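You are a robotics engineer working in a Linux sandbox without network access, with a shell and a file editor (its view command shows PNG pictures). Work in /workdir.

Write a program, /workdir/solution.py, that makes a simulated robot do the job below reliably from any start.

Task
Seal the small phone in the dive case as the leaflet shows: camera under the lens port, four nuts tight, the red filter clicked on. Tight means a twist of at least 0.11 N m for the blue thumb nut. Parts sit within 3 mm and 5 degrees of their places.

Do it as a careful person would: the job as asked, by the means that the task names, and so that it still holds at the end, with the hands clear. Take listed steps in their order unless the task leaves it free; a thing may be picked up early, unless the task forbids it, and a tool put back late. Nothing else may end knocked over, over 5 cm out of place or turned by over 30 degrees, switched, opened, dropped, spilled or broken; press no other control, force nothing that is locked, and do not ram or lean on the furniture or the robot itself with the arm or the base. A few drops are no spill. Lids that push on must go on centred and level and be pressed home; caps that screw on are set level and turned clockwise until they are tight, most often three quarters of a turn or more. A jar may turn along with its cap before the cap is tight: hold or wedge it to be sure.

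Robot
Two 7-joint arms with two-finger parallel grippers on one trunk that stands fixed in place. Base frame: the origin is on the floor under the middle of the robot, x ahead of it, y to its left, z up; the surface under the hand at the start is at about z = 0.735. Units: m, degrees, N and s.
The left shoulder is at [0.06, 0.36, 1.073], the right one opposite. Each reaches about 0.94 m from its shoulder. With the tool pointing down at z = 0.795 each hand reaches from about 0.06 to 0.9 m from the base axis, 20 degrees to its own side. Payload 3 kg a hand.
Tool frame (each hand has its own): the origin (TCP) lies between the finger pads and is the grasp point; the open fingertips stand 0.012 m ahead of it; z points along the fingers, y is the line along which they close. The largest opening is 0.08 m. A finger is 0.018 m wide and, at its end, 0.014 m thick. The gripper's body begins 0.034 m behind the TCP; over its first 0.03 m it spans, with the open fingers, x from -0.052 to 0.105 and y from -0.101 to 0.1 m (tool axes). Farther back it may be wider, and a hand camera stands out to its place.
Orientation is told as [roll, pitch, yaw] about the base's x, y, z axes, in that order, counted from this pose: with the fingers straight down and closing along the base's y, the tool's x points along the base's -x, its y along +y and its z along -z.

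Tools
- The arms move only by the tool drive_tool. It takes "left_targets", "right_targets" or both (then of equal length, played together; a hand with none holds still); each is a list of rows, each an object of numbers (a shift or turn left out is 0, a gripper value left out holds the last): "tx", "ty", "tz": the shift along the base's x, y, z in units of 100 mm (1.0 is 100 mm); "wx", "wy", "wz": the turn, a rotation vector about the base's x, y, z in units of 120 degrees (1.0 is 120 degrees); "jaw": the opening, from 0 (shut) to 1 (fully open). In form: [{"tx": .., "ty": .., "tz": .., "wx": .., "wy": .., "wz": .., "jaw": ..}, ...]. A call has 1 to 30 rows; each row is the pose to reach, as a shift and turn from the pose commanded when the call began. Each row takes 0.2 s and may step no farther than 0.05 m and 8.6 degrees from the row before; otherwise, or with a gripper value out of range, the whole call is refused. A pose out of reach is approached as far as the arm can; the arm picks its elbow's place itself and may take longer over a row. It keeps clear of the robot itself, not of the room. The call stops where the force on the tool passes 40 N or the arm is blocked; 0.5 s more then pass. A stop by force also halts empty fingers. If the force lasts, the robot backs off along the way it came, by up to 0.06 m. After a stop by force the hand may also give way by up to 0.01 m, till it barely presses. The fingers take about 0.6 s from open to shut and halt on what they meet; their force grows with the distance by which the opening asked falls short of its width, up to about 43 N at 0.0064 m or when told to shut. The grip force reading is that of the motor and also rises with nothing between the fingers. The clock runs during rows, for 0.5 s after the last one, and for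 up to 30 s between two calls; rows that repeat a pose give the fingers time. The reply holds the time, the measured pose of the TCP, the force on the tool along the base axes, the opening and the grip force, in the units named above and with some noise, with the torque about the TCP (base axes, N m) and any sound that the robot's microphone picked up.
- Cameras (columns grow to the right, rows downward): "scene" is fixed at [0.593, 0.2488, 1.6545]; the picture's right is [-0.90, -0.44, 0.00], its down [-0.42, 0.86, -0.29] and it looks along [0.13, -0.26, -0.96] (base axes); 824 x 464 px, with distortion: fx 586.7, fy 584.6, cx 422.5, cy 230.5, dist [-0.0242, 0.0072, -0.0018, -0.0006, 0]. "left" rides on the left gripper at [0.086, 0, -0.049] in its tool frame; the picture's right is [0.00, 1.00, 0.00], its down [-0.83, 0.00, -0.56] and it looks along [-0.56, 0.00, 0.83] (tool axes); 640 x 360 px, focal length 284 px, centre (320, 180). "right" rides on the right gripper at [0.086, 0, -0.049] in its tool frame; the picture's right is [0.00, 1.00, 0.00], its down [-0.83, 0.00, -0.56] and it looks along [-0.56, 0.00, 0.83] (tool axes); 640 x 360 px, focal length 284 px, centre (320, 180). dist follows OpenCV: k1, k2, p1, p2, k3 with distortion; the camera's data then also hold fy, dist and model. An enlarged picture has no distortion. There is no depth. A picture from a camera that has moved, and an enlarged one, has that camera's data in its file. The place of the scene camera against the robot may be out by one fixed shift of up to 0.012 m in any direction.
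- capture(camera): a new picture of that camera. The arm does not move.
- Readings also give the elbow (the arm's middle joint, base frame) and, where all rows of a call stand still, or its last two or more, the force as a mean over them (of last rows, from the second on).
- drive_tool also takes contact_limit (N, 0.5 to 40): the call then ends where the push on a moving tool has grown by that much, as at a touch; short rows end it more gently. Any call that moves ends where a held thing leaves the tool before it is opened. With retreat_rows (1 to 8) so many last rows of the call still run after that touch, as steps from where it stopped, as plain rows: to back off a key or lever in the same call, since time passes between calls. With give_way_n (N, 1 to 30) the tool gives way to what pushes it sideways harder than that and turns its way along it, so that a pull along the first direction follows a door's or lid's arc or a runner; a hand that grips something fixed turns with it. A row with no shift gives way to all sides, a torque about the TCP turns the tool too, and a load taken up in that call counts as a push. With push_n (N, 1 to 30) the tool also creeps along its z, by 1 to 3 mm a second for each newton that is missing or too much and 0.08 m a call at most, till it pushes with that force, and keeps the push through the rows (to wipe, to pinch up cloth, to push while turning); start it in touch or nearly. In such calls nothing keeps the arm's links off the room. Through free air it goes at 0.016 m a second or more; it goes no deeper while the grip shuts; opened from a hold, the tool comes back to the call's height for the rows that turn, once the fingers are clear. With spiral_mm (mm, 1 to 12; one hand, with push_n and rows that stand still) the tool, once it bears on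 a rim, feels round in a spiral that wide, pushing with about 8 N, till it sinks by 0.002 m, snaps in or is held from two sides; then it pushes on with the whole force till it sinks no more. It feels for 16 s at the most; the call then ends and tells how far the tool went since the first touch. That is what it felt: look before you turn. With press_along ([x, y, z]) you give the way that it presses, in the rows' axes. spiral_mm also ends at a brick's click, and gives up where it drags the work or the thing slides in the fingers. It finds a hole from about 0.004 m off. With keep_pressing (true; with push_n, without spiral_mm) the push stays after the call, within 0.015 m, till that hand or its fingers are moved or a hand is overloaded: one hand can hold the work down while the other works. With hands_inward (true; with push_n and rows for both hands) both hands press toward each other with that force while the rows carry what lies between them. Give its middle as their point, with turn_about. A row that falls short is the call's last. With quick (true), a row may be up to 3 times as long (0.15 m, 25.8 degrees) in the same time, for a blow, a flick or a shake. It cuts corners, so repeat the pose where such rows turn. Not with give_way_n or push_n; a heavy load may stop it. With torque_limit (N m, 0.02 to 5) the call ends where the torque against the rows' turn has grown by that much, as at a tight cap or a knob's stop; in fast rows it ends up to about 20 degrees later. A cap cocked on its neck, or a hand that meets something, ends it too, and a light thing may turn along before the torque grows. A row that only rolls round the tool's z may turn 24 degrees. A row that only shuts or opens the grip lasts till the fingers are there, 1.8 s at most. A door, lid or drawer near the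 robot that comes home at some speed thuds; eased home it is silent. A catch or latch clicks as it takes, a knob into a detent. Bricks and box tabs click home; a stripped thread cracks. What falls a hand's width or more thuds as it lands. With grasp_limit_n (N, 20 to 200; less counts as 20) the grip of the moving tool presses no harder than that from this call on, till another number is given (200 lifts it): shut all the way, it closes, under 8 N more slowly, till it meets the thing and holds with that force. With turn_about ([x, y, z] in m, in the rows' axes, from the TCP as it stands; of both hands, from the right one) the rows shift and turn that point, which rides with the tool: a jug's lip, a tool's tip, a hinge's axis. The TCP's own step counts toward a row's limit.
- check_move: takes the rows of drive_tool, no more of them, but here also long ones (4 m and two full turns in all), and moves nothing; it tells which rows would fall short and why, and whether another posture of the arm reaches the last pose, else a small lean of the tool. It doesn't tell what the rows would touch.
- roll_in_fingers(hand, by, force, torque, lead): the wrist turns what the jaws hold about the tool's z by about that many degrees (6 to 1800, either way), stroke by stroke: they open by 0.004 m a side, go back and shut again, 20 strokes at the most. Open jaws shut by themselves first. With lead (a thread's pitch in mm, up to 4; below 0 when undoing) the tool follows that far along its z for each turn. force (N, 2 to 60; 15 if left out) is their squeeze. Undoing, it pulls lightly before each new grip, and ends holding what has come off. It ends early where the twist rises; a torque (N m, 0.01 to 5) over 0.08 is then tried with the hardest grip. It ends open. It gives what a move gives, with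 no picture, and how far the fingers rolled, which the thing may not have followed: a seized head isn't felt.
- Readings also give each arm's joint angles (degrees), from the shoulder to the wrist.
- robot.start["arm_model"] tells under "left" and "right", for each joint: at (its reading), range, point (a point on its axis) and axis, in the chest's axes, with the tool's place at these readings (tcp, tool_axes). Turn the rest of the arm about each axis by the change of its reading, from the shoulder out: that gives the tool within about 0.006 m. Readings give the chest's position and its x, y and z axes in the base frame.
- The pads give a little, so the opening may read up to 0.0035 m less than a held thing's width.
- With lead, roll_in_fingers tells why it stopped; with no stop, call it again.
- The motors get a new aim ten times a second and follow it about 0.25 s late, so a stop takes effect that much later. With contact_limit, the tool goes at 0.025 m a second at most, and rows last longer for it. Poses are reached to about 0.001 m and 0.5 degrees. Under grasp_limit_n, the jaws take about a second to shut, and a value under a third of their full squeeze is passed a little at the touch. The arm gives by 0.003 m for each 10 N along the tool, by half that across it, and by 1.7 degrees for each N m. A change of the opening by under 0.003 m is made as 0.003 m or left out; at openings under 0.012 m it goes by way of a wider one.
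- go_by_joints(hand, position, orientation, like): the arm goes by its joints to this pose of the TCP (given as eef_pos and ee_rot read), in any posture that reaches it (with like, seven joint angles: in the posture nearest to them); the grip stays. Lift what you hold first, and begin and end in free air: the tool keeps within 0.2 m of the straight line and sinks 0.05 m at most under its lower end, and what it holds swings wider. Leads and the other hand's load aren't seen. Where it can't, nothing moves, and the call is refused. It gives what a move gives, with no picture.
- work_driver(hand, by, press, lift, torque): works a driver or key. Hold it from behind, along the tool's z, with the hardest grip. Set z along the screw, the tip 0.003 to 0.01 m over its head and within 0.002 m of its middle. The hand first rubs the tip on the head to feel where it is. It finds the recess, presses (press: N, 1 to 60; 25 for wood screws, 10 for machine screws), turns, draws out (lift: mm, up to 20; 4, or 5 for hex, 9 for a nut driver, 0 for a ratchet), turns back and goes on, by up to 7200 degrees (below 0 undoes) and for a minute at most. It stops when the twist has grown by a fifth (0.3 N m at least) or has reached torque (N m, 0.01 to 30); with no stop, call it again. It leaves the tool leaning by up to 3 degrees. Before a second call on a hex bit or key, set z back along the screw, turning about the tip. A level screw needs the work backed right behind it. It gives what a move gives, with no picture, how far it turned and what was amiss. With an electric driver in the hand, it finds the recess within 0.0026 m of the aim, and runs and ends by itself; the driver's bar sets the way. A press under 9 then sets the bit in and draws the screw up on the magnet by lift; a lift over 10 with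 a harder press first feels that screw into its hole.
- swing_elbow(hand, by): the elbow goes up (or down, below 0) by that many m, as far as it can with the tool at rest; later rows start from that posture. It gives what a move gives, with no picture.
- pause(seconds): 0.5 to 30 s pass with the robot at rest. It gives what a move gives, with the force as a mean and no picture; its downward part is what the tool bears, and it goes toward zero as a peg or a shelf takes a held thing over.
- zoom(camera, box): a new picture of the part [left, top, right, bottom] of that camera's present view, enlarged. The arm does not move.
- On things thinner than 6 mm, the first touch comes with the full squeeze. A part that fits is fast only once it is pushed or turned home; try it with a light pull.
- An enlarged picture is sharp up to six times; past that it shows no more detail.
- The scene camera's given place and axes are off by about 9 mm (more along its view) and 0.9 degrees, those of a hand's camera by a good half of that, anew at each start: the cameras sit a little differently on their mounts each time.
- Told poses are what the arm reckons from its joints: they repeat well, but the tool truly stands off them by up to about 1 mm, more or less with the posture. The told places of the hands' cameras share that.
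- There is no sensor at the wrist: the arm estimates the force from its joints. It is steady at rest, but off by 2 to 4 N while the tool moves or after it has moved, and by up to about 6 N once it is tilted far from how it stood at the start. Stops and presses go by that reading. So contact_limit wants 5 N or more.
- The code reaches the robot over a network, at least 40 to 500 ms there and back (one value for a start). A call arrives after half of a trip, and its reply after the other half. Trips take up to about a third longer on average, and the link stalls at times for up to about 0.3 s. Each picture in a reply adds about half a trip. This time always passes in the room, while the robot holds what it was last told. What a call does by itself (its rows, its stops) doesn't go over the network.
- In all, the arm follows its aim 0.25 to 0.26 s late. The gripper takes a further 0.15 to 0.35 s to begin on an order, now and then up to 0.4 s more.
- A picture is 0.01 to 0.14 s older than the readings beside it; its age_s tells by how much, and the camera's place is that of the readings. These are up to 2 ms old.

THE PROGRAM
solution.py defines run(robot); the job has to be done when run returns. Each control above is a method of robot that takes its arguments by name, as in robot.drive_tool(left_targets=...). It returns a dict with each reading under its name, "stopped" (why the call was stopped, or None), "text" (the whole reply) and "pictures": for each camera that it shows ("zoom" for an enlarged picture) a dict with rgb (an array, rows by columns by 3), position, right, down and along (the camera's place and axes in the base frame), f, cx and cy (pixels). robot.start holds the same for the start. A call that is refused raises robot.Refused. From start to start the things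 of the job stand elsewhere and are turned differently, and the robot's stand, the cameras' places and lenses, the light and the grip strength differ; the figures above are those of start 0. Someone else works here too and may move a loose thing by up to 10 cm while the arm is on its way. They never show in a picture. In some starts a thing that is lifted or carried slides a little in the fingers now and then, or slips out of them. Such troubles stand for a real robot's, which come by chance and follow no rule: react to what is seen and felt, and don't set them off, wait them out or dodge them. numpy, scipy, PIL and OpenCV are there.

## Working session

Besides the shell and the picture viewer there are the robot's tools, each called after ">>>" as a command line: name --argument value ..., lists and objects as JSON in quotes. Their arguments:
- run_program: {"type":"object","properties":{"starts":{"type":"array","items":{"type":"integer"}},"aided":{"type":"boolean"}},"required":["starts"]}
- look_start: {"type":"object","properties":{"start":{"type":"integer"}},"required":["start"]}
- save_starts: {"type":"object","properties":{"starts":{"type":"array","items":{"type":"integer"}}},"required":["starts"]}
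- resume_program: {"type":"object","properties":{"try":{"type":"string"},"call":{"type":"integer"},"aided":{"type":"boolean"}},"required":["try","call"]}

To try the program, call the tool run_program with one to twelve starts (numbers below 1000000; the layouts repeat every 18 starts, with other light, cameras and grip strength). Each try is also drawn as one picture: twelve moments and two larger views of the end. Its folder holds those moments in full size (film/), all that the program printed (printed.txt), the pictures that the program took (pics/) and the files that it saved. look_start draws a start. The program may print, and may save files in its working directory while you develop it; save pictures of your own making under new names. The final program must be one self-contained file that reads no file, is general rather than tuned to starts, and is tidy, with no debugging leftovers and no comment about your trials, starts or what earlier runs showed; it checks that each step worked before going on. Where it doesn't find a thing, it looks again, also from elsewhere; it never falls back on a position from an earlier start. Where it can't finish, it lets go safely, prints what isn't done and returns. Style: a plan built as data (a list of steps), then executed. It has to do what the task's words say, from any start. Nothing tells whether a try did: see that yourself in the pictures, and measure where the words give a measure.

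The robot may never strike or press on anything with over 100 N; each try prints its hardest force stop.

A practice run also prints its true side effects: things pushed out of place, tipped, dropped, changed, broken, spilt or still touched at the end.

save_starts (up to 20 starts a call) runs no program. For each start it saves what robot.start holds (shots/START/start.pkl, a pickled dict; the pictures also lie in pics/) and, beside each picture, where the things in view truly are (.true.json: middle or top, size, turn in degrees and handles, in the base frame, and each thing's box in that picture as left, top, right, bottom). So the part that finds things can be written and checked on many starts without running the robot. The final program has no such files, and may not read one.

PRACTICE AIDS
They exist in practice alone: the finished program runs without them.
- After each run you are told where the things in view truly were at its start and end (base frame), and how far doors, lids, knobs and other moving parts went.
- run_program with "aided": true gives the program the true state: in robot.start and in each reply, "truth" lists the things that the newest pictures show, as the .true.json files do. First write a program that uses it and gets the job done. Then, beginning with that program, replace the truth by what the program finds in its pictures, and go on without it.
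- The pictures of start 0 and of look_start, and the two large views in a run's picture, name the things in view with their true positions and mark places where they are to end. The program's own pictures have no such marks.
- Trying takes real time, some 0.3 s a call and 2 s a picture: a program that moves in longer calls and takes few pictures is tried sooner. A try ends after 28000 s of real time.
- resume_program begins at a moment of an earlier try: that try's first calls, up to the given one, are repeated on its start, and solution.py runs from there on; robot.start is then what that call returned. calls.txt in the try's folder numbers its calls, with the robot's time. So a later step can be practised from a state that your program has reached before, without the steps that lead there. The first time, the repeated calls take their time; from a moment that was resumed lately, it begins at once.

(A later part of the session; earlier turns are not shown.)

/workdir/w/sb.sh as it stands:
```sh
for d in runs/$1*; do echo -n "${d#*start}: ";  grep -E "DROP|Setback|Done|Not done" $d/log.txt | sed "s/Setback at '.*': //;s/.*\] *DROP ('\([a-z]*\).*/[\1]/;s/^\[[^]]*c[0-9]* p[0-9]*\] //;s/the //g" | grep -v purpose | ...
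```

>>> run_program --starts '[0,2,3,5,7,9,11,12]' --aided true

```text
start 0: the program ran to its end; ended at 2380 s after 1167 calls; force stops 0; side effects: none; picture: runs/039_start0/film.png
truly, at the start (base frame, m): dive housing middle [0.741, 0.0, 0.756], turned -93.0 degrees; small teal phone middle [0.696, 0.119, 0.745], turned 85.0 degrees; clear housing lid middle [0.71, -0.15, 0.75], turned -92.0 degrees; blue thumb nut middle [0.664, 0.269, 0.745], turned 28.0 degrees; blue thumb nut middle [0.691, 0.229, 0.746], turned 174.0 degrees; blue thumb nut middle [0.611, 0.237, 0.746], turned -15.0 degrees; blue thumb nut middle [0.862, 0.109, 0.746], turned 175.0 degrees; red lens filter middle [0.617, -0.009, 0.747], turned -2.0 degrees; dive case board middle [0.734, 0.0, 0.738], turned -93.0 degrees
truly, at the end (base frame, m): dive housing middle [0.441, -0.04, 0.75], turned 177.0 degrees; small teal phone middle [0.441, -0.048, 0.743], turned 177.0 degrees; clear housing lid middle [0.44, -0.048, 0.76], turned 178.0 degrees; blue thumb nut middle [0.482, 0.023, 0.761], turned -16.0 degrees; blue thumb nut middle [0.406, 0.027, 0.761], turned 167.0 degrees; blue thumb nut middle [0.475, -0.123, 0.761], turned 171.0 degrees; blue thumb nut middle [0.399, -0.119, 0.761], turned -8.0 degrees; red lens filter middle [0.438, -0.092, 0.764], turned -150.0 degrees
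Done: the phone is sealed in, four nuts are tight and the filter is clicked on.

start 2: the program ran to its end; ended at 1752 s after 943 calls; force stops 0; side effects: none; picture: runs/039_start2/film.png
truly, at the start (base frame, m): dive housing middle [0.638, 0.124, 0.756], turned -93.0 degrees; small teal phone middle [0.679, 0.31, 0.745], turned 148.0 degrees; clear housing lid middle [0.574, -0.11, 0.75], turned 43.0 degrees; blue thumb nut middle [0.587, 0.203, 0.746], turned -178.0 degrees; blue thumb nut middle [0.584, 0.322, 0.746], turned 0.0 degrees; blue thumb nut middle [0.496, 0.307, 0.743], turned -63.0 degrees; blue thumb nut middle [0.772, 0.265, 0.746], turned 95.0 degrees; red lens filter middle [0.499, 0.237, 0.747], turned 172.0 degrees; dive case leaflet middle [0.921, -0.022, 0.868], turned -93.0 degrees; dive case board middle [0.631, 0.125, 0.738], turned -93.0 degrees
truly, at the end (base frame, m): dive housing middle [0.388, -0.01, 0.75], turned 178.0 degrees; small teal phone middle [0.388, -0.017, 0.743], turned 178.0 degrees; clear housing lid middle [0.388, -0.018, 0.76], turned 177.0 degrees; blue thumb nut middle [0.423, -0.092, 0.761], turned 151.0 degrees; blue thumb nut middle [0.428, 0.054, 0.761], turned -28.0 degrees; blue thumb nut middle [0.352, 0.057, 0.761], turned -143.0 degrees; blue thumb nut middle [0.347, -0.089, 0.761], turned -125.0 degrees; red lens filter middle [0.385, -0.062, 0.764], turned -164.0 degrees; dive case board middle [0.631, 0.125, 0.738], turned -93.0 degrees
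Done: the phone is sealed in, four nuts are tight and the filter is clicked on.

start 3: the program ran to its end; ended at 2183 s after 1224 calls; force stops 0; side effects: none; picture: runs/039_start3/film.png
truly, at the start (base frame, m): dive housing middle [0.647, -0.095, 0.756], turned -90.0 degrees; small teal phone middle [0.606, 0.024, 0.745], turned -64.0 degrees; clear housing lid middle [0.685, -0.292, 0.75], turned 144.0 degrees; blue thumb nut middle [0.579, 0.148, 0.746], turned 17.0 degrees; blue thumb nut middle [0.571, 0.104, 0.746], turned -84.0 degrees; blue thumb nut middle [0.635, 0.16, 0.746], turned 147.0 degrees; blue thumb nut middle [0.774, 0.015, 0.746], turned 173.0 degrees; red lens filter middle [0.737, 0.14, 0.747], turned 40.0 degrees; dive case board middle [0.64, -0.095, 0.738], turned -90.0 degrees
truly, at the end (base frame, m): dive housing middle [0.42, -0.003, 0.75], turned 172.0 degrees; small teal phone middle [0.419, -0.011, 0.743], turned 172.0 degrees; clear housing lid middle [0.419, -0.01, 0.76], turned 172.0 degrees; blue thumb nut middle [0.391, 0.068, 0.761], turned -40.0 degrees; blue thumb nut middle [0.446, -0.088, 0.761], turned -134.0 degrees; blue thumb nut middle [0.466, 0.057, 0.761], turned 58.0 degrees; blue thumb nut middle [0.371, -0.077, 0.761], turned -46.0 degrees; red lens filter middle [0.413, -0.053, 0.764], turned 139.0 degrees; short pink lead middle [0.519, 0.688, 0.737]; dive case board middle [0.64, -0.095, 0.738], turned -90.0 degrees; narrow pink plug middle [0.602, 0.669, 0.739], turned -90.0 degrees
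Done: the phone is sealed in, four nuts are tight and the filter is clicked on.

start 5: the program ran to its end; ended at 2004 s after 1014 calls; force stops 0; side effects: none; picture: runs/039_start5/film.png
truly, at the start (base frame, m): dive housing middle [0.791, -0.051, 0.756], turned -13.0 degrees; small teal phone middle [0.776, 0.137, 0.745], turned 98.0 degrees; clear housing lid middle [0.671, -0.236, 0.75], turned -115.0 degrees; blue thumb nut middle [0.774, 0.262, 0.744], turned 123.0 degrees; blue thumb nut middle [0.609, 0.028, 0.746], turned -48.0 degrees; blue thumb nut middle [0.596, -0.027, 0.746], turned -156.0 degrees; blue thumb nut middle [0.84, 0.215, 0.746], turned -145.0 degrees; red lens filter middle [0.616, 0.161, 0.747], turned 59.0 degrees; dive case board middle [0.723, -0.005, 0.738], turned -92.0 degrees
truly, at the end (base frame, m): dive housing middle [0.425, -0.038, 0.75], turned 174.0 degrees; small teal phone middle [0.425, -0.045, 0.743], turned 174.0 degrees; clear housing lid middle [0.425, -0.046, 0.76], turned 174.0 degrees; blue thumb nut middle [0.47, 0.024, 0.761], turned 169.0 degrees; blue thumb nut middle [0.394, 0.031, 0.761], turned -13.0 degrees; blue thumb nut middle [0.455, -0.121, 0.761], turned -10.0 degrees; blue thumb nut middle [0.379, -0.114, 0.761], turned 159.0 degrees; red lens filter middle [0.42, -0.09, 0.764], turned 123.0 degrees
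Done: the phone is sealed in, four nuts are tight and the filter is clicked on.

start 7: the program ran to its end; ended at 675 s after 524 calls; force stops 0; side effects: none; picture: runs/039_start7/film.png
truly, at the start (base frame, m): dive housing middle [0.65, -0.011, 0.756], turned -93.0 degrees; small teal phone middle [0.681, 0.141, 0.745], turned 91.0 degrees; clear housing lid middle [0.686, -0.207, 0.75], turned 147.0 degrees; blue thumb nut middle [0.533, 0.072, 0.746], turned 127.0 degrees; blue thumb nut middle [0.512, 0.031, 0.746], turned 70.0 degrees; blue thumb nut middle [0.526, 0.232, 0.746], turned 157.0 degrees; blue thumb nut middle [0.784, 0.01, 0.744], turned -109.0 degrees; red lens filter middle [0.524, 0.163, 0.747], turned 35.0 degrees; dive case board middle [0.642, -0.01, 0.738], turned -93.0 degrees; dive case leaflet middle [0.941, -0.022, 0.868], turned -82.0 degrees
truly, at the end (base frame, m): dive housing middle [0.356, 0.041, 0.75], turned -180.0 degrees; small teal phone middle [0.507, 0.003, 0.739], turned 176.0 degrees; clear housing lid middle [0.705, -0.212, 0.75], turned 145.0 degrees; blue thumb nut middle [0.56, 0.07, 0.746], turned 126.0 degrees; blue thumb nut middle [0.545, 0.029, 0.746], turned 64.0 degrees; blue thumb nut middle [0.556, 0.23, 0.746], turned 156.0 degrees; blue thumb nut middle [0.811, 0.007, 0.743], turned -94.0 degrees; red lens filter middle [0.553, 0.161, 0.747], turned 34.0 degrees
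Not done: lay the phone in, camera at the port's end; put the lid on, port over the camera; set nut 1 on its stud; screw nut 1 down; set nut 2 on its

start 9: the program ran to its end; ended at 1305 s after 975 calls; force stops 0; side effects: none; picture: runs/039_start9/film.png
truly, at the start (base frame, m): dive housing middle [0.558, -0.184, 0.756], turned -3.0 degrees; small teal phone middle [0.765, -0.079, 0.745], turned -171.0 degrees; clear housing lid middle [0.72, -0.339, 0.75], turned -147.0 degrees; blue thumb nut middle [0.62, -0.023, 0.746], turned 73.0 degrees; blue thumb nut middle [0.575, 0.062, 0.746], turned 47.0 degrees; blue thumb nut middle [0.614, 0.048, 0.746], turned -16.0 degrees; blue thumb nut middle [0.833, -0.051, 0.744], turned 108.0 degrees; red lens filter middle [0.549, 0.12, 0.745], turned 119.0 degrees; dive case board middle [0.69, -0.145, 0.738], turned -90.0 degrees
truly, at the end (base frame, m): dive housing middle [0.501, -0.052, 0.753], turned -26.0 degrees; small teal phone middle [0.505, -0.046, 0.747], turned -26.0 degrees; clear housing lid middle [0.504, -0.046, 0.764], turned -26.0 degrees; blue thumb nut middle [0.501, 0.038, 0.765], turned 38.0 degrees; blue thumb nut middle [0.507, -0.127, 0.77], turned 93.0 degrees; blue thumb nut middle [0.614, 0.049, 0.746], turned -16.0 degrees; blue thumb nut middle [0.833, -0.051, 0.744], turned 109.0 degrees; red lens filter middle [0.57, 0.139, 0.741], turned 153.0 degrees; short pink lead middle [0.568, 0.639, 0.737]; dive case board middle [0.69, -0.145, 0.738], turned -90.0 degrees; narrow pink plug middle [0.652, 0.619, 0.739], turned -90.0 degrees
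Not done: set nut 2 on its stud; screw nut 2 down; set nut 3 on its stud; screw nut 3 down; set nut 4 on its stud; screw nut 4 down; set the filter on

start 11: the program ran to its end; ended at 1989 s after 1194 calls; force stops 0; side effects: none; picture: runs/039_start11/film.png
truly, at the start (base frame, m): dive housing middle [0.634, -0.093, 0.756], turned -91.0 degrees; small teal phone middle [0.625, 0.008, 0.745], turned 99.0 degrees; clear housing lid middle [0.661, -0.266, 0.75], turned 58.0 degrees; blue thumb nut middle [0.521, 0.123, 0.746], turned -114.0 degrees; blue thumb nut middle [0.57, 0.167, 0.746], turned 124.0 degrees; blue thumb nut middle [0.745, 0.145, 0.746], turned 106.0 degrees; blue thumb nut middle [0.743, -0.016, 0.746], turned -52.0 degrees; red lens filter middle [0.502, 0.057, 0.747], turned 114.0 degrees; dive case board middle [0.626, -0.093, 0.738], turned -91.0 degrees
truly, at the end (base frame, m): dive housing middle [0.355, 0.01, 0.75], turned 178.0 degrees; small teal phone middle [0.355, 0.003, 0.743], turned 178.0 degrees; clear housing lid middle [0.356, 0.002, 0.76], turned 178.0 degrees; blue thumb nut middle [0.391, -0.071, 0.761], turned 176.0 degrees; blue thumb nut middle [0.319, 0.077, 0.761], turned -175.0 degrees; blue thumb nut middle [0.395, 0.075, 0.761], turned -179.0 degrees; blue thumb nut middle [0.315, -0.069, 0.761], turned -100.0 degrees; red lens filter middle [0.354, -0.042, 0.764], turned -174.0 degrees; dive case board middle [0.626, -0.093, 0.738], turned -91.0 degrees; short pink lead middle [0.519, 0.688, 0.737]; narrow pink plug middle [0.602, 0.669, 0.739], turned -90.0 degrees
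Done: the phone is sealed in, four nuts are tight and the filter is clicked on.

start 12: the program ran to its end; ended at 2861 s after 1377 calls; force stops 0; side effects: none; picture: runs/039_start12/film.png
truly, at the start (base frame, m): dive housing middle [0.553, 0.008, 0.756], turned 55.0 degrees; small teal phone middle [0.544, 0.222, 0.745], turned -174.0 degrees; clear housing lid middle [0.63, -0.189, 0.75], turned -173.0 degrees; blue thumb nut middle [0.705, 0.013, 0.746], turned 20.0 degrees; blue thumb nut middle [0.642, 0.201, 0.746], turned -121.0 degrees; blue thumb nut middle [0.774, 0.276, 0.743], turned -4.0 degrees; blue thumb nut middle [0.778, 0.031, 0.74], turned 172.0 degrees; red lens filter middle [0.67, 0.258, 0.747], turned -15.0 degrees; dive case board middle [0.629, 0.01, 0.738], turned -93.0 degrees
truly, at the end (base frame, m): dive housing middle [0.413, 0.016, 0.75], turned 177.0 degrees; small teal phone middle [0.412, 0.008, 0.743], turned 177.0 degrees; clear housing lid middle [0.412, 0.009, 0.76], turned 177.0 degrees; blue thumb nut middle [0.446, -0.066, 0.761], turned -172.0 degrees; blue thumb nut middle [0.378, 0.084, 0.761], turned -78.0 degrees; blue thumb nut middle [0.371, -0.062, 0.761], turned -109.0 degrees; blue thumb nut middle [0.454, 0.08, 0.761], turned -10.0 degrees; red lens filter middle [0.41, -0.035, 0.764], turned -107.0 degrees
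Done: the phone is sealed in, four nuts are tight and the filter is clicked on.
```

```bash
cd /workdir && sh w/sb.sh 039
```

```text
0: [phone];[lid];3 [nut];[filter];2 filter is not seen where it should be;Done: phone is sealed in, four nuts are ;
11: phone is not seen where it should be;[phone];[lid];3 [nut];[filter];fingers met something on way to filter;Done: phone is sealed in, four nuts are ;
12: [phone];[lid];2 [nut];fingers did not close squarely on nut;[nut];fingers met something on way to nut;fingers did not close squarely on nut;[filter];Done: phone is sealed in, four nuts are ;
2: [phone];[lid];[nut];2 go_by_joints was refused: it found no wa;2 [nut];[filter];Done: phone is sealed in, four nuts are ;
3: [phone];lid slipped out of fingers;[lid];3 [nut];[filter];Done: phone is sealed in, four nuts are ;
5: [phone];[lid];nut slipped out of fingers;2 [nut];[filter];Done: phone is sealed in, four nuts are ;
7: [phone];7 no hand could grasp phone as it lay;Not done: lay phone in, camera at port's;
9: [phone];[lid];[nut];2 housing is not seen where it should be;nut slipped out of fingers;5 housing is not seen where it should be;Not done: set nut 2 on its stud; screw n;
```

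```bash
cd /workdir; wc -l src/*.py; cat src/a_geo.py src/b_shapes.py
```

```text
  153 src/a_geo.py
  146 src/b_shapes.py
  210 src/c_vision.py
  227 src/d_arm.py
  140 src/e_bench.py
  550 src/f_job.py
 1426 total
"""Seal a small phone in its dive case: phone, lid, four thumb nuts, red filter.

Lengths are in metres and poses are 4 x 4 matrices in the base frame. The shapes of the parts are
given in millimetres: x runs toward the camera end and z up. The steps are listed in PLAN.
"""
from collections import namedtuple
from heapq import heappop, heappush
from itertools import compress, islice, product

import cv2
import numpy as np
from scipy.ndimage import gaussian_filter1d
from scipy.optimize import least_squares
from scipy.spatial.transform import Rotation

MM = 1e-3
DEG = np.pi / 180
UP = np.array([0.0, 0.0, 1.0])


class Setback(Exception):
    """A step did not work this time."""


# ---------------------------------------------------------------------------------- geometry

def unit(v):
    return v / max(np.linalg.norm(v), 1e-12)


def dist(a, b):
    return float(np.linalg.norm(np.subtract(a, b)))


def wrap(degrees):
    return (degrees + 180) % 360 - 180


def nearest_heading(heading, to):
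    """Of a heading and its opposite, the one nearer to another."""
    return to + wrap(2 * (heading - to)) / 2


def turn(rotvec):
    return Rotation.from_rotvec(rotvec).as_matrix()


def rotvec(R):
    return Rotation.from_matrix(R).as_rotvec()


def pose(p=(0, 0, 0), R=None):
    T = np.eye(4)
    T[:3, 3] = p
    if R is not None:
        T[:3, :3] = R
    return T


def level(p=(0, 0, 0), yaw=0.0):
    return pose(p, turn(UP * yaw * DEG))


def pitched(degrees):
    return pose(R=turn([0, degrees * DEG, 0]))


def inverse(T):
    return pose(-T[:3, :3].T @ T[:3, 3], T[:3, :3].T)


def place(T, points):
    return np.asarray(points) @ T[:3, :3].T + T[:3, 3]


def nudged(T, x):
    """T shifted by x[:3] and turned by x[3:], both in its own axes."""
    return T @ pose(x[:3], turn(x[3:6]))


def shifted(T, shift):
    return pose(T[:3, 3] + shift, T[:3, :3])


def apart(S, T):
    """The distance between two poses, seen from above."""
    return dist(S[:2, 3], T[:2, 3])


def bearing(v):
    return float(np.arctan2(v[1], v[0]) / DEG)


def yaw_of(T):
    return bearing(T[:, 0])


def angle(a, b):
    return float(np.arccos(np.clip(unit(a) @ unit(b), -1, 1)) / DEG)


def tilt_of(T):
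    """The angle between a pose's z axis and the vertical, whichever way the axis points."""
    return float(np.arccos(min(abs(T[2, 2]), 1)) / DEG)


def swing(a, b):
    """The rotation vector of the smallest turn from direction a to direction b."""
    return unit(np.cross(a, b)) * angle(a, b) * DEG


def levelled(T, within):
    """T set exactly upright if it is tilted by no more than so many degrees."""
    return level(T[:3, 3], yaw_of(T)) if tilt_of(T) <= within else T


def meet(origins, directions):
    """The point nearest to several lines."""
    across = [np.eye(3) - np.outer(unit(d), unit(d)) for d in directions]
    return np.linalg.solve(sum(across), sum(A @ p for A, p in zip(across, origins)))


Option = namedtuple("Option", "cost pose")


def cheapest(options, surcharge=lambda option: 0):
    """Yields options by their cost plus a surcharge, which is worked out only where it matters."""
    queue = sorted((option.cost, False, k) for k, option in enumerate(options))
    while queue and queue[0][0] < np.inf:
        cost, charged, k = heappop(queue)
        if charged:
            yield options[k]
        else:
            heappush(queue, (cost + surcharge(options[k]), True, k))


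def spread(shift, tilt):
    """By how much a pose may be off: millimetres along and degrees about its x, y and z."""
    return np.r_[np.multiply(shift, MM), np.multiply(tilt, DEG)]


def solve(residuals, spreads, scale, x, rounds):
    """Robust least squares. Each unknown is drawn toward 0 and may stray by about its spread."""
    stiffness = 1 / np.square(spreads)
    for _ in range(rounds):
        r = residuals(x) / scale
        J = np.stack([(residuals(x + d) / scale - r) / 1e-6 for d in 1e-6 * np.eye(len(x))], 1)
        w = 1 / (1 + r * r)
        x = x - np.linalg.solve(J.T @ (w[:, None] * J) + np.diag(stiffness),
                                J.T @ (w * r) + stiffness * x)
    return x


# ------------------------------------------------------------------------------------ shapes

def grid(xs, ys, zs):
    return np.array(list(product(xs, ys, zs))) * MM


def at(x, z):
    return np.array([x, 0, z]) * MM


def disc(radius, z, x=0.0):
    t = np.arange(36) * 10 * DEG
    return np.c_[x + radius * np.cos(t), radius * np.sin(t), np.full(len(t), z)] * MM


def plate(length, width, radius, z, x=0.0):
    """A rectangle with rounded corners."""
    return np.array([(x + a * (length / 2 - radius + radius * np.cos(t)),
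                      b * (width / 2 - radius + radius * np.sin(t)), z)
                     for a, b, t in product((1, -1), (1, -1), np.linspace(0, np.pi / 2, 6))]) * MM


def stack(*rings):
    return np.vstack(rings)


def knob(radius, height, bevel=0.8):
    """A bevelled cylinder about its own middle."""
    return stack(*[disc(r, side * z) for side in (1, -1)
                   for r, z in ((radius, height / 2 - bevel), (radius - bevel, height / 2))])


TOOL_DOWN = np.diag([-1.0, 1.0, -1.0])
TIP = 12 * MM
HAND = stack(grid((-20, 20), np.linspace(-104, 104, 11), (-34, -90)),
             grid((-53, -36), (-18, 0, 18), (-46, -85)),
             grid((75, 105), (-20, 0, 20), (-42, -85)),
             grid((-50, 50), (-50, 50), (-130, -250)))
FINGER = stack(*[grid((-half, 0, half), (0, thick / 2, thick), [z])
                 for z, half, thick in ((12, 9, 14), (2, 9, 15), (-8, 9, 16), (-34, 11, 27))])


def fingers(gap):
    """Points on both fingers, in the tool frame."""
    finger = FINGER + [0, gap / 2, 0]
    return finger, finger * [1, -1, 1]


def tool(p=(0, 0, 0), yaw=0.0, lean=(0, 0, 0)):
    """A tool pose: fingers down, turned by yaw degrees, then leaned by a rotation vector."""
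    return pose(p, turn(lean) @ turn(UP * yaw * DEG) @ TOOL_DOWN)


def backed(T, by):
    """A tool pose drawn back along the fingers."""
    return T @ pose([0, 0, -by])


# An edge is the outline of a convex shape. The colour grows (RISES) or fades (FALLS) outward
# across the outline, or the outline is a dark LINE. A kind's most striking edge comes first.
Edge = namedtuple("Edge", "corners colour contrast")
RISES, FALLS, LINE = 1, -1, 0
# A solid is an upright block with rounded corners, to keep the hand clear of.
Solid = namedtuple("Solid", "x y length width radius low high")
# A grip is the pose of a tool whose fingers close on the middle of a part's sides. With a final
# grip the part can be assembled; any other only serves to lay it down better.
Grip = namedtuple("Grip", "frame width cost final")
# A patch is the coloured area by which a part is spotted.
Patch = namedtuple("Patch", "colour middle length width")
# Bites are how far the fingertips may pass a grip's middle, the best first. Lies are the turns
# that a part's patch does not tell apart.
Kind = namedtuple("Kind", "name body opaque patch edges solids grips bites lies round",
                  defaults=[[level(), level(yaw=180)], False])
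# A seat is a part's place in the housing. The part is aimed at it from hover above it, feels its
# way over the last depth, and is let go with the fingers at opening. A part that is upside down
# comes to rest at the height inverted.
Seat = namedtuple("Seat", "name kind place depth hover opening inverted", defaults=[np.inf])


def grips(places, yaws, width, cost=0.0, final=True):
    return [Grip(tool(at(x, z), yaw), width * MM, cost, final) for (x, z), yaw in product(places, yaws)]


def round_kind(name, colour, absorbed, diameter, height):
    body = knob(diameter / 2 - 0.15, height)
    by_rim = grips([(0, 0)], range(0, 360, 15), diameter)
    by_faces = [Grip(pose(R=turn([side * 90 * DEG, 0, 0])) @ pitched(spin), height * MM, 4.0, False)
                for side, spin in product((1, -1), (0, 180))]
    lies = [level()] + [level(yaw=yaw) @ pitched(tilt) for tilt, step in ((30, 60), (90, 30))
                        for yaw in range(0, 6 * step, step)]
    return Kind(name, body, [body], Patch(colour, at(0, 0), diameter, diameter), [Edge(body, absorbed, RISES)],
                [Solid(0, 0, diameter, diameter, diameter / 2, -height / 2, height / 2)],
                by_rim + by_faces, (3.5, 2, 0.5, -1), lies, True)


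STUDS = [(73, 38), (-73, -38), (-73, 38), (73, -38)]
FLOOR = 4
CASE_BODY = stack(plate(166, 100, 11.4, 0), plate(166, 100, 11.4, 15))
CASE_RIM = [Edge(stack(plate(166, 100, 11.4, 1), plate(166, 100, 11.4, 15)), "yellow", FALLS),
            Edge(plate(129, 95.1, 8.1, 16), "light", LINE)]
CASE_FLOOR = [Edge(plate(81.7, 51.5, 3.9, 4.1, x=-14.15), "yellow", RISES),
              Edge(disc(6.5, 4.1, x=46.85), "yellow", RISES)]
CASE = Kind("housing", CASE_BODY, [CASE_BODY], Patch("yellow", at(0, 10), 166, 100), CASE_RIM + CASE_FLOOR,
            [Solid(0, 0, 166, 100, 11, 0, 4)]
            + [solid for s in (1, -1) for solid in (Solid(s * 72.5, 0, 21, 100, 0, 0, 16),
                                                    Solid(0, s * 47.5, 144, 5, 0, 0, 16),
                                                    Solid(s * 77, 0, 42, 56, 0, 0, 8.5))]
            + [Solid(x, y, 10, 10, 5, 0, 30) for x, y in STUDS],
            grips([(72.5, 14), (-72.5, 14)], (90, -90), 21, final=False), (4, 2.5, 1))
FILLED_CASE = CASE._replace(edges=CASE_RIM, lies=[level()])
CLOSED_CASE = FILLED_CASE._replace(patch=Patch("yellow", at(-12, 29), 50, 16))
PHONE_BODY = stack(plate(118, 56, 8, 0), plate(118, 56, 8, 9))
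PHONE = Kind("phone", PHONE_BODY, [PHONE_BODY], Patch("teal", at(0, 9), 115, 53),
             [Edge(plate(114.8, 52.8, 6.5, 9), "teal", FALLS), Edge(disc(7.2, 9.1, x=44), "teal", RISES)],
             [Solid(0, 0, 118, 56, 8, 0, 9)],
             grips([(0, 4.5)], (0, 180), 56) + grips([(18, 4.5), (-18, 4.5)], (0, 180), 56, 2.0, False), (3, 1.5, 0))
HANDLE = stack(*[plate(49.7 - cut, 15.5 - cut, 3 - cut / 2, z, x=-12)
                 for z, cut in ((6.8, 0), (15.2, 0), (16.7, 0.8), (17.8, 3), (18.2, 5.8))])
PORT = stack(disc(13.95, 5.5, x=44.1), disc(13.95, 15, x=44.1))
LID_BODY = stack(plate(166, 100, 11, 0), plate(166, 100, 11, 5))
LENS = disc(10.2, 15.3, x=44.1)
LID = Kind("lid", LID_BODY, [HANDLE, PORT], Patch("yellow", at(-12, 13), 50, 16),
           [Edge(HANDLE, "yellow", FALLS), Edge(PORT, "light", RISES), Edge(LENS, "light", FALLS)],
           [Solid(0, 0, 166, 100, 11, 0, 5), Solid(-12, 0, 50, 16, 3, 0, 18), Solid(44, 0, 28, 28, 14, 0, 15)],
           grips([(-3, 11.5)], [180], 15.5) + grips([(-3, 11.5)], [0], 15.5, final=False), (4, 2.5, 1))
NUT = round_kind("nut", "blue", "red light", 18, 11)
FILTER = round_kind("filter", "red", "green light", 35, 13)
PHONE_SEAT = Seat("phone", PHONE, (0, 0, FLOOR), 12, 35, 59)
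LID_SEAT = Seat("lid", LID, (0, 0, 16), 14, 28, 32)
NUT_SEATS = [Seat(f"nut {k}", NUT, (x, y, 31.2), 4.5, 45, 28, 26.4) for k, (x, y) in enumerate(STUDS, 1)]
FILTER_SEAT = Seat("filter", FILTER, (44.1, 0, 31.3), 12, 45, 42, 37)
THREAD, NUT_DOWN, FILTER_DOWN = 0.8, 26.4, 29.9
BOARD_DEPTH, BOARD_WIDTH, BOARD_HEIGHT = 270, 520, 6
BOARD_BODY = grid((-BOARD_DEPTH / 2, BOARD_DEPTH / 2), (-BOARD_WIDTH / 2, BOARD_WIDTH / 2), (0, BOARD_HEIGHT))
BOARD_SOLID = Solid(0, 0, BOARD_DEPTH + 3, BOARD_WIDTH + 3, 0, -50, BOARD_HEIGHT - 0.5)


def distance_to(solids, T, points):
    """How near the points come to the solids of a thing at pose T."""
    u, v, w = (place(inverse(T), points) / MM).T
    x, y, length, width, radius, low, high = np.array(solids, float).T[..., None]
    q = np.stack([abs(u - x) - length / 2 + radius, abs(v - y) - width / 2 + radius])
    beside = np.linalg.norm(np.maximum(q, 0), axis=0) + np.minimum(q.max(0), 0) - radius
    return float(np.maximum(beside, np.maximum(low - w, w - high)).min()) * MM
```

```bash
cd /workdir; cat src/c_vision.py src/d_arm.py
```

```text
# ------------------------------------------------------------------------------------ vision

PICTURE = np.array([640, 360])
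COLOURS = {
    "yellow": lambda r, g, b: np.minimum(r, g) - b,
    "teal": lambda r, g, b: np.minimum(g, b) - r - abs(g - b),
    "blue": lambda r, g, b: b - np.maximum(r, g),
    "red": lambda r, g, b: r - np.maximum(g, b) - abs(g - b),
}
LIGHTS = {"light": (1 / 3, 1 / 3, 1 / 3), "red light": (1, 0, 0), "green light": (0, 1, 0)}
VIVID = 0.09
Fit = namedtuple("Fit", "pose quality mount")


class Shot:
    """A picture from a hand's camera, with the camera's place. blind masks the fingers and the border."""

    def __init__(self, picture, arm):
        self.rgb = picture["rgb"].astype(np.float32)
        self.f, self.centre = picture["f"], np.array([picture["cx"], picture["cy"]]) - 0.5
        axes = np.stack([picture[k] for k in ("right", "down", "along")], 1)
        self.told = pose(picture["position"], Rotation.from_matrix(axes).as_matrix())
        self.mount, self.eye = arm.mount, nudged(self.told, arm.mount)
        self.channels = {}
        self.blind = np.ones(self.rgb.shape[:2], np.uint8)
        self.blind[3:-3, 3:-3] = 0
        for finger in fingers(arm.gap):
            self.hide(place(arm.tcp, finger))

    def project(self, points, eye=None):
        eye = self.eye if eye is None else eye
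        d = (np.asarray(points) - eye[:3, 3]) @ eye[:3, :3]
        return d[..., :2] / np.maximum(d[..., 2:], 5 * MM) * self.f + self.centre

    def on_height(self, pixels, z):
        """Where the pixels' rays meet the level plane at z."""
        d = np.c_[(pixels - self.centre) / self.f, np.ones(len(pixels))] @ self.eye[:3, :3].T
        return self.eye[:3, 3] + d * (z - self.eye[2, 3]) / np.minimum(d[:, 2:], -0.02)

    def scale(self, point):
        """Pixels to the metre at a point."""
        return self.f / dist(self.eye[:3, 3], point)

    def channel(self, colour):
        if colour not in self.channels:
            if colour in LIGHTS:
                self.channels[colour] = np.log(self.rgb @ np.float32(LIGHTS[colour]) + 20) / 3
            else:
                strength = COLOURS[colour](*self.rgb.transpose(2, 0, 1)) / (self.rgb.sum(2) + 60)
                self.channels[colour] = np.maximum(strength, -VIVID / 3)
        return self.channels[colour]

    def vivid(self, colour):
        """The mask of a colour, without specks."""
        mask = (self.channel(colour) > VIVID).astype(np.uint8)
        return mask & cv2.dilate(cv2.erode(mask, np.ones((2, 2))), np.ones((5, 5)))

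    def cover(self, points):
        """The mask of a convex shape."""
        corners = np.clip(self.project(points), -2e4, 2e4).round().astype(np.int32)
        return cv2.fillConvexPoly(np.zeros_like(self.blind), cv2.convexHull(corners), 1)

    def hide(self, points):
        self.blind |= self.cover(points)

    def shows(self, pixels):
        return sample(self.blind, pixels[None], 1)[0] == 0


def sample(image, pixels, outside):
    pixels = pixels.astype(np.float32)
    return cv2.remap(image, pixels[..., 0], pixels[..., 1], cv2.INTER_LINEAR, borderValue=outside)


def grown(mask, pixels):
    return (cv2.distanceTransform(1 - mask, cv2.DIST_L2, 3) <= pixels).astype(np.uint8)


def hull_of(mask):
    return cv2.convexHull(cv2.findNonZero(mask)).reshape(-1, 2).astype(float)


def patches(shot, patch, z):
    """The level pose, on the plane at z, of each whole area that has a patch's colour and about its size."""
    mask = shot.vivid(patch.colour)
    scale = shot.scale(shot.on_height(PICTURE[None] / 2, z)[0])
    count, labels, stats, _ = cv2.connectedComponentsWithStats(grown(mask, patch.length / 25 * MM * scale))
    found = []
    for k in 1 + np.argsort(-stats[1:, cv2.CC_STAT_AREA])[:30]:
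        hull = hull_of(mask * (labels == k))
        (x, y), sides, heading = cv2.minAreaRect((shot.on_height(hull, z)[:, :2] / MM).astype(np.float32))
        fits = all(0.55 * size < side < 1.2 * size + 16
                   for side, size in zip(sorted(sides), (patch.width, patch.length)))
        if fits and shot.shows(hull + 2 * np.sign(hull - hull.mean(0))).all():
            found.append(level([x * MM, y * MM, z], heading + 90 * (sides[0] < sides[1])))
    return found


def outline(shot, T, corners, eye):
    """Points along a convex shape's outline in a picture, and the outward normals there."""
    u = shot.project(place(T, corners), eye)
    a = cv2.convexHull(u.astype(np.float32), returnPoints=False).ravel()
    b = np.roll(a, -1)
    length = np.maximum(np.linalg.norm(u[b] - u[a], axis=1), 1e-9)
    run = np.r_[0, np.cumsum(length)]
    s = np.linspace(0, run[-1], int(np.clip(run[-1] / 7, 16, 300)), endpoint=False)
    k = np.searchsorted(run, s, "right") - 1
    t = ((s - run[k]) / length[k])[:, None]
    normals = (u[b] - u[a])[k][:, ::-1] * [1, -1] / length[k, None]
    normals *= np.sign(((u[a][k] - u.mean(0)) * normals).sum(1))[:, None]
    return corners[a[k]] * (1 - t) + corners[b[k]] * t, normals


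def find_edge(image, pixels, normals, reach, contrast):
    """How far along each normal the edge lies, and whether there is one. Of a fading colour's
    strong edges the outermost counts."""
    s = np.arange(-reach - 6, reach + 6.1, 0.5)
    line = pixels[:, None] + s[None, :, None] * normals[:, None]
    aside = normals[:, None, ::-1] * [1.5, -1.5]
    profile = sum(sample(image, line + k * aside, np.nan) for k in (-1, 0, 1)) / 3
    if contrast == LINE:
        response = 12 * gaussian_filter1d(profile, 3, axis=1, order=2, truncate=3.5)
    else:
        response = 5 * contrast * gaussian_filter1d(profile, 2, axis=1, order=1)
    response, s = np.nan_to_num(response[:, 11:-11]), s[11:-11]
    inner = response[:, 1:-1]
    peaks = (inner >= response[:, :-2]) & (inner >= response[:, 2:])
    strong = peaks & (inner >= (0.6 if contrast == FALLS else 1) * (inner * peaks).max(1, keepdims=True))
    i = (strong * np.arange(1, len(s) - 1)).argmax(1) + 1
    a, b, c = (response[np.arange(len(i)), i + k] for k in (-1, 0, 1))
    offset = s[i] + 0.5 * np.clip(0.5 * (a - c) / np.minimum(a - 2 * b + c, -1e-9), -1, 1)
    return offset, (b >= a) & (b >= c) & (b > 0.02)


def fit_edges(shots, edges, T, spreads, reach):
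    """Fits a shape's edges to the pictures, searching within reach at first and then ever nearer.

    The quality is the least share of an edge that is found where the pose puts it. With twelve
    spreads, the last six let the mount of the camera that took the pictures be fitted as well.
    """
    def eyes(x):
        return [shot.eye if len(x) == 6 else nudged(shot.told, shot.mount + x[6:]) for shot in shots]

    def residuals(x):
        at, eye = nudged(T, x), eyes(x)
        return np.concatenate([((shots[i].project(place(at, points), eye[i]) - seen) * normals).sum(1)
                               for i, points, seen, normals in matches])

    x = np.zeros(len(spreads))
    for reach in np.geomspace(reach, 0.5 * MM, 3 + int(np.log2(reach / MM))):
        at, matches, owners, scales, in_view = nudged(T, x), [], [], [], np.zeros(len(edges))
        for (i, eye), (k, edge) in product(enumerate(eyes(x)), enumerate(edges[:1] if reach > 5 * MM else edges)):
            points, normals = outline(shots[i], at, edge.corners, eye)
            pixels = shots[i].project(place(at, points), eye)
            scale = shots[i].scale(place(at, edge.corners.mean(0)))
            span = int(np.clip(reach * scale, 3, 80))
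            offset, found = find_edge(shots[i].channel(edge.colour), pixels, normals, span, edge.contrast)
            seen, visible = pixels + offset[:, None] * normals, shots[i].shows(pixels)
            found &= visible & shots[i].shows(seen)
            matches.append((i, points[found], seen[found], normals[found]))
            owners += [k] * found.sum()
            scales += [max(0.7, span / 6, 0.18 * MM * scale)] * found.sum()
            in_view[k] += visible.sum()
        if len(owners) < 15:
            return Fit(T, 0.0, shots[0].mount)
        x = solve(residuals, spreads, np.array(scales), x, 4)
    close = np.bincount(np.array(owners)[abs(residuals(x)) < 2.5 * np.array(scales)], minlength=len(edges))
    shares = (close / np.maximum(in_view, 1))[in_view >= min(12, in_view.max())]
    return Fit(nudged(T, x), shares.min(), shots[0].mount + (x[6:] if len(x) > 6 else 0))


def find_part(shots, kind, guess, spreads):
    """Fits a part that lies near a guess, trying the ways in which it may lie."""
    mark = kind.patch.middle
    middle, heading, sightings = place(guess, mark), yaw_of(guess), []
    for shot in shots:
        seen = sorted(patches(shot, kind.patch, middle[2]), key=lambda T: dist(T[:3, 3], middle))
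        sightings += [(shot.eye[:3, 3], T) for T in seen[:1] if dist(T[:3, 3], middle) < 35 * MM]
    if sightings:
        middle, heading = sightings[0][1][:3, 3], nearest_heading(yaw_of(sightings[0][1]), heading)
    if len(sightings) > 1:
        middle = meet([eye for eye, _ in sightings], [T[:3, 3] - eye for eye, T in sightings])
    reach = (28 if len(spreads) > 6 else 4 if kind.round else 10) * MM
    fits = [fit_edges(shots, kind.edges, level(middle, heading) @ lie @ pose(-mark), spreads, reach)
            for lie in kind.lies]
    return max(fits, key=lambda fit: fit.quality + 0.03 * (fit is fits[0]))


def find_board(shots, z):
    """The pose of the grey board: the place where its outline best matches the pictures' contrasts."""
    cell = 4 * MM
    xs, ys = np.arange(0.3, 1.1, cell), np.arange(-0.65, 0.65, cell)
    plane = np.stack(np.meshgrid(xs, ys, [z + BOARD_HEIGHT / 2 * MM], indexing="ij"), -1)[:, :, 0]
    slopes = 0
    for shot in shots:
        light = sample(np.where(shot.blind, np.nan, shot.channel("light")), shot.project(plane), np.nan)
        slopes += np.clip(np.nan_to_num(np.gradient(cv2.GaussianBlur(light, (5, 5), 1.2))), -0.01, 0.01)
    places = []
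    for yaw in np.arange(-18, 18.1, 1.5):
        corners = place(level(yaw=yaw), BOARD_BODY)[:, 1::-1] / cell + 80
        hull = cv2.convexHull(corners.round().astype(np.int32))
        shape = cv2.fillConvexPoly(np.ones((161, 161), np.float32), hull, 0)
        match = sum(cv2.filter2D(slope, -1, kernel, borderType=cv2.BORDER_CONSTANT)
                    for slope, kernel in zip(slopes, np.gradient(shape)))
        i, j = np.unravel_index(match.argmax(), match.shape)
        places.append((match.max(), level([xs[i], ys[j], z], yaw)))
    rough = max(places, key=lambda entry: entry[0])[1]
    return fit_edges(shots, [Edge(BOARD_BODY, "light", RISES)], rough, spread((9, 9, 0.01), (0.01, 0.01, 2)), 8 * MM)


# -------------------------------------------------------------------------------------- arms

CAMERA = pose([0.086, 0, -0.049], np.array([[0, -0.8264, -0.5631], [1, 0, 0], [0, -0.5631, 0.8264]]))
FOCAL = 283.9
WIDEST = 80 * MM


class Link:
    """The robot and its newest readings."""

    def __init__(self, robot):
        self.robot, self.readings = robot, robot.start

    def call(self, control, **arguments):
        try:
            reply = getattr(self.robot, control)(**arguments)
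        except self.robot.Refused as refusal:
            raise Setback(f"{control} was refused: {refusal}") from refusal
        if "left_eef_pos" in reply:
            self.readings = reply
        return reply


class Arm:
    """One arm with its camera.

    aim is the pose last commanded and mount the camera's mounting error. load is the thing in
    the fingers and held that thing's pose in the tool frame.
    """

    def __init__(self, link, side):
        self.link, self.side = link, side
        self.sign = 1 if side == "left" else -1
        self.model = {name: np.array(value) for name, value in link.robot.start["arm_model"][side].items()}
        self.chest = pose(link.readings["chest position"], np.transpose(link.readings["chest axes"]))
        self.shoulder = place(self.chest, self.model["point"][0])
        self.home = tool([0.42, 0.36 * self.sign, 1.0])
        self.aim, self.mount = self.tcp, np.zeros(6)
        self.load = self.held = None

    def reading(self, name):
        return np.array(self.link.readings[f"{self.side}_{name}"])

    @property
    def tcp(self):
        R = Rotation.from_euler("xyz", self.reading("ee_rot"), degrees=True).as_matrix()
        return pose(self.reading("eef_pos"), R @ TOOL_DOWN)

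    @property
    def gap(self):
        return float(self.reading("finger_gap"))

    def extent(self, T):
        """Points round the hand and its load, with the tool at a pose."""
        load = [place(self.held, self.load.kind.body)] if self.load else []
        return place(T, stack(HAND, *fingers(self.gap), *load))

    def easy_yaw(self, T):
        """The yaw in the middle of the wrist's range at a place."""
        return bearing(T[:3, 3] - self.shoulder) - 45 * self.sign

    def yaw(self, T):
        """The yaw of a tool pose without its lean, counted the way round that the wrist can take."""
        easy = self.easy_yaw(T)
        return easy + wrap(yaw_of(turn(swing(T[:3, 2], -UP)) @ T[:3, :3] @ TOOL_DOWN) - easy)

    def stretch(self, T):
        """The distance from the shoulder to the wrist at a tool pose."""
        v = place(T, [0, 0, -0.207]) - self.shoulder
        along = v @ T[:3, 2]
        return float(np.hypot(np.sqrt(max(v @ v - along ** 2, 0)) - 0.088, along))

    def strain(self, T):
        """The cost of a tool pose: 0 with the arm at ease, infinite beyond its reach."""
        stretch = self.stretch(T)
        if not 0.21 < stretch < 0.712:
            return np.inf
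        twist = abs(self.yaw(T) - self.easy_yaw(T))
        return np.inf if twist > 135 else max(stretch - 0.66, 0) / 0.03 + max(twist - 80, 0) / 50

    def forward(self, angles):
        """The tool pose at some joint angles."""
        T, model = self.chest, self.model
        for R, point in zip(turn(model["axis"] * (angles - model["at"])[:, None] * DEG), model["point"]):
            T = T @ pose(point - R @ point, R)
        return T @ pose(model["tcp"], model["tool_axes"].T)

    def posture(self, goal, like):
        """The joint angles that reach a pose and lie nearest to given ones."""
        def errors(angles):
            E = inverse(goal) @ self.forward(angles)
            return np.r_[E[:3, 3] / MM, rotvec(E[:3, :3]) / (0.2 * DEG), (angles - like) / 100]

        low, high = self.model["range"].T + [[2], [-2]]
        return least_squares(errors, np.clip(like, low + 1, high - 1), bounds=(low, high), max_nfev=60).x

    def easy_posture(self, goal):
        """The joint angles that reach a pose with the elbow on top."""
        heading = bearing(goal[:3, 3] - self.shoulder)
        return self.posture(goal, [-self.sign * heading, 20, 0, 115, 0, 45, self.sign * (self.yaw(goal) - heading)])

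    def slack(self, goal):
        """How many degrees the joints keep from their ends at a pose."""
        return float(abs(self.model["range"].T - self.easy_posture(goal)).min())

    def stops(self, goal, legs, raised):
        """The postures that divide a way into legs. At each the tool is on the straight line, raised
        if need be, and the joints have turned evenly toward the goal's easy posture."""
        postures = np.linspace(self.reading("joint angles"), self.easy_posture(goal), legs + 1)
        for angles, point in zip(postures[1:-1], np.linspace(self.aim[:3, 3], goal[:3, 3], legs + 1)[1:-1]):
            angles[:] = self.posture(raised(pose(point, self.forward(angles)[:3, :3])), angles)
        return postures

    def sweep(self, postures):
        """The tool poses passed in gliding through the postures."""
        return np.array([self.forward(angles) for leg in zip(postures, postures[1:])
                         for angles in np.linspace(*leg, 10)])

    def route(self, goals, step):
        """Evenly spaced poses along straight lines through the goals."""
        poses = [self.aim]
        for goal in goals:
            start = poses[-1]
            shift, swept = (goal - start)[:3, 3], rotvec(goal[:3, :3] @ start[:3, :3].T)
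            count = int(max(np.linalg.norm(shift) / step, np.linalg.norm(swept) / (8.4 * DEG))) + 1
            poses += [pose(start[:3, 3] + t * shift, turn(t * swept) @ start[:3, :3])
                      for t in np.arange(1, count + 1) / count]
        return poses[1:]

    def rows(self, poses, gap=None):
        rows = []
        for T in poses:
            move = np.r_[(T[:3, 3] - self.aim[:3, 3]) * 10, rotvec(T[:3, :3] @ self.aim[:3, :3].T) / (120 * DEG)]
            rows.append(dict(zip(("tx", "ty", "tz", "wx", "wy", "wz"), move.tolist())))
            if gap is not None:
                rows[-1]["jaw"] = float(np.clip(gap / WIDEST, 0, 1))
        return {f"{self.side}_targets": rows}

    def can_reach(self, goal):
        if dist(self.forward(self.easy_posture(goal)), goal) > 3 * MM:
            return False
        text = self.link.call("check_move", **self.rows([goal]))["text"]
        return "fall short" not in text or "another posture" in text

    def check_load(self):
        if self.load:
            self.load.pose = self.tcp @ self.held
            if self.gap < 5 * MM:
                thing, self.load = self.load, None
                raise Setback(f"the {thing.kind.name} slipped out of the fingers")

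    def follow(self, poses, gap=None, **options):
        """Drives through the poses; gives why the arm stopped short, or None."""
        for k in range(0, len(poses), 20):
            part = poses[k:k + 20]
            reply = self.link.call("drive_tool", **self.rows(part, gap), **options)
            short = reply["stopped"] or ("out of reach" if "out of reach" in reply["text"] else None)
            self.aim = self.tcp if short or "push_n" in options else part[-1]
            self.check_load()
            if short:
                return short
        return None

    def move(self, *goals, step=12 * MM, gap=None):
        poses = self.route(goals, step)
        short = self.follow(poses + poses[-1:], gap)
        if short:
            raise Setback(f"the {self.side} arm stopped: {short}")

    def glide(self, goal, angles):
        """Goes by the joints to a pose, in the posture nearest to some angles."""
        orientation = Rotation.from_matrix(goal[:3, :3] @ TOOL_DOWN).as_euler("xyz", degrees=True)
        reply = self.link.call("go_by_joints", hand=self.side, position=goal[:3, 3].tolist(),
                               orientation=orientation.tolist(), like=angles.tolist())
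        self.aim = self.tcp if reply["stopped"] else goal
        self.check_load()
        if reply["stopped"]:
            raise Setback(f"the {self.side} arm stopped: {reply['stopped']}")

    def settle(self, goal):
        """Moves to a near pose and trims the aim if the tool comes to rest too far off it."""
        self.move(goal, step=8 * MM)
        error = goal[:3, 3] - self.tcp[:3, 3]
        if np.linalg.norm(error[:2]) > 0.6 * MM:
            self.move(shifted(self.aim, 0.7 * error))

    def feel(self, shift, force):
        """Moves straight on until it meets so many newtons; gives how far it fell short."""
        start, way = self.aim, unit(shift)
        if not self.follow(self.route([shifted(start, shift)], 1.5 * MM), contact_limit=force):
            return 0.0
        gone = (self.tcp - start)[:3, 3] @ way
        self.aim = shifted(start, way * gone)
        return float(np.linalg.norm(shift) - gone)

    def press(self, force, **options):
        """Pushes along the fingers with so many newtons; gives what was heard."""
        self.follow([self.aim] * 7, push_n=force, **options)
        return self.link.readings.get("heard") or ""

    def jaws(self, gap, **options):
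        self.follow([self.aim] * 2, gap, **options)

    def roll(self, degrees, squeeze, torque, lead):
        """Turns the thing between the fingers clockwise; gives how far, and whether it met the torque."""
        reply = self.link.call("roll_in_fingers", hand=self.side, by=float(degrees), force=squeeze,
                               torque=torque, lead=lead)
        self.aim = self.tcp
        if reply["stopped"] and "twist" not in reply["stopped"]:
            raise Setback(f"turning stopped: {reply['stopped']}")
        return reply["fingers rolled"], bool(reply["stopped"])

    def look(self, points=None, margin=0.0):
        """A picture, enlarged to take in just the points and a margin round them if there are any."""
        if points is not None:
            d = place(inverse(nudged(self.tcp @ CAMERA, self.mount)), points)
            depth = np.maximum(d[:, 2:], 5 * MM)
            low, high = (np.clip(pick((d[:, :2] + side * margin) / depth, 0) * FOCAL + PICTURE / 2, 0, PICTURE)
                         for pick, side in ((np.min, -1), (np.max, 1)))
            size = PICTURE * max(((high - low) / PICTURE).max(), 1 / 6)
            if size[0] < 0.9 * PICTURE[0]:
                corner = np.clip((low + high - size) / 2, 0, PICTURE - size)
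                reply = self.link.call("zoom", camera=self.side, box=np.r_[corner, corner + size].tolist())
                return Shot(reply["pictures"]["zoom"], self)
        return Shot(self.link.call("capture", camera=self.side)["pictures"][self.side], self)
```

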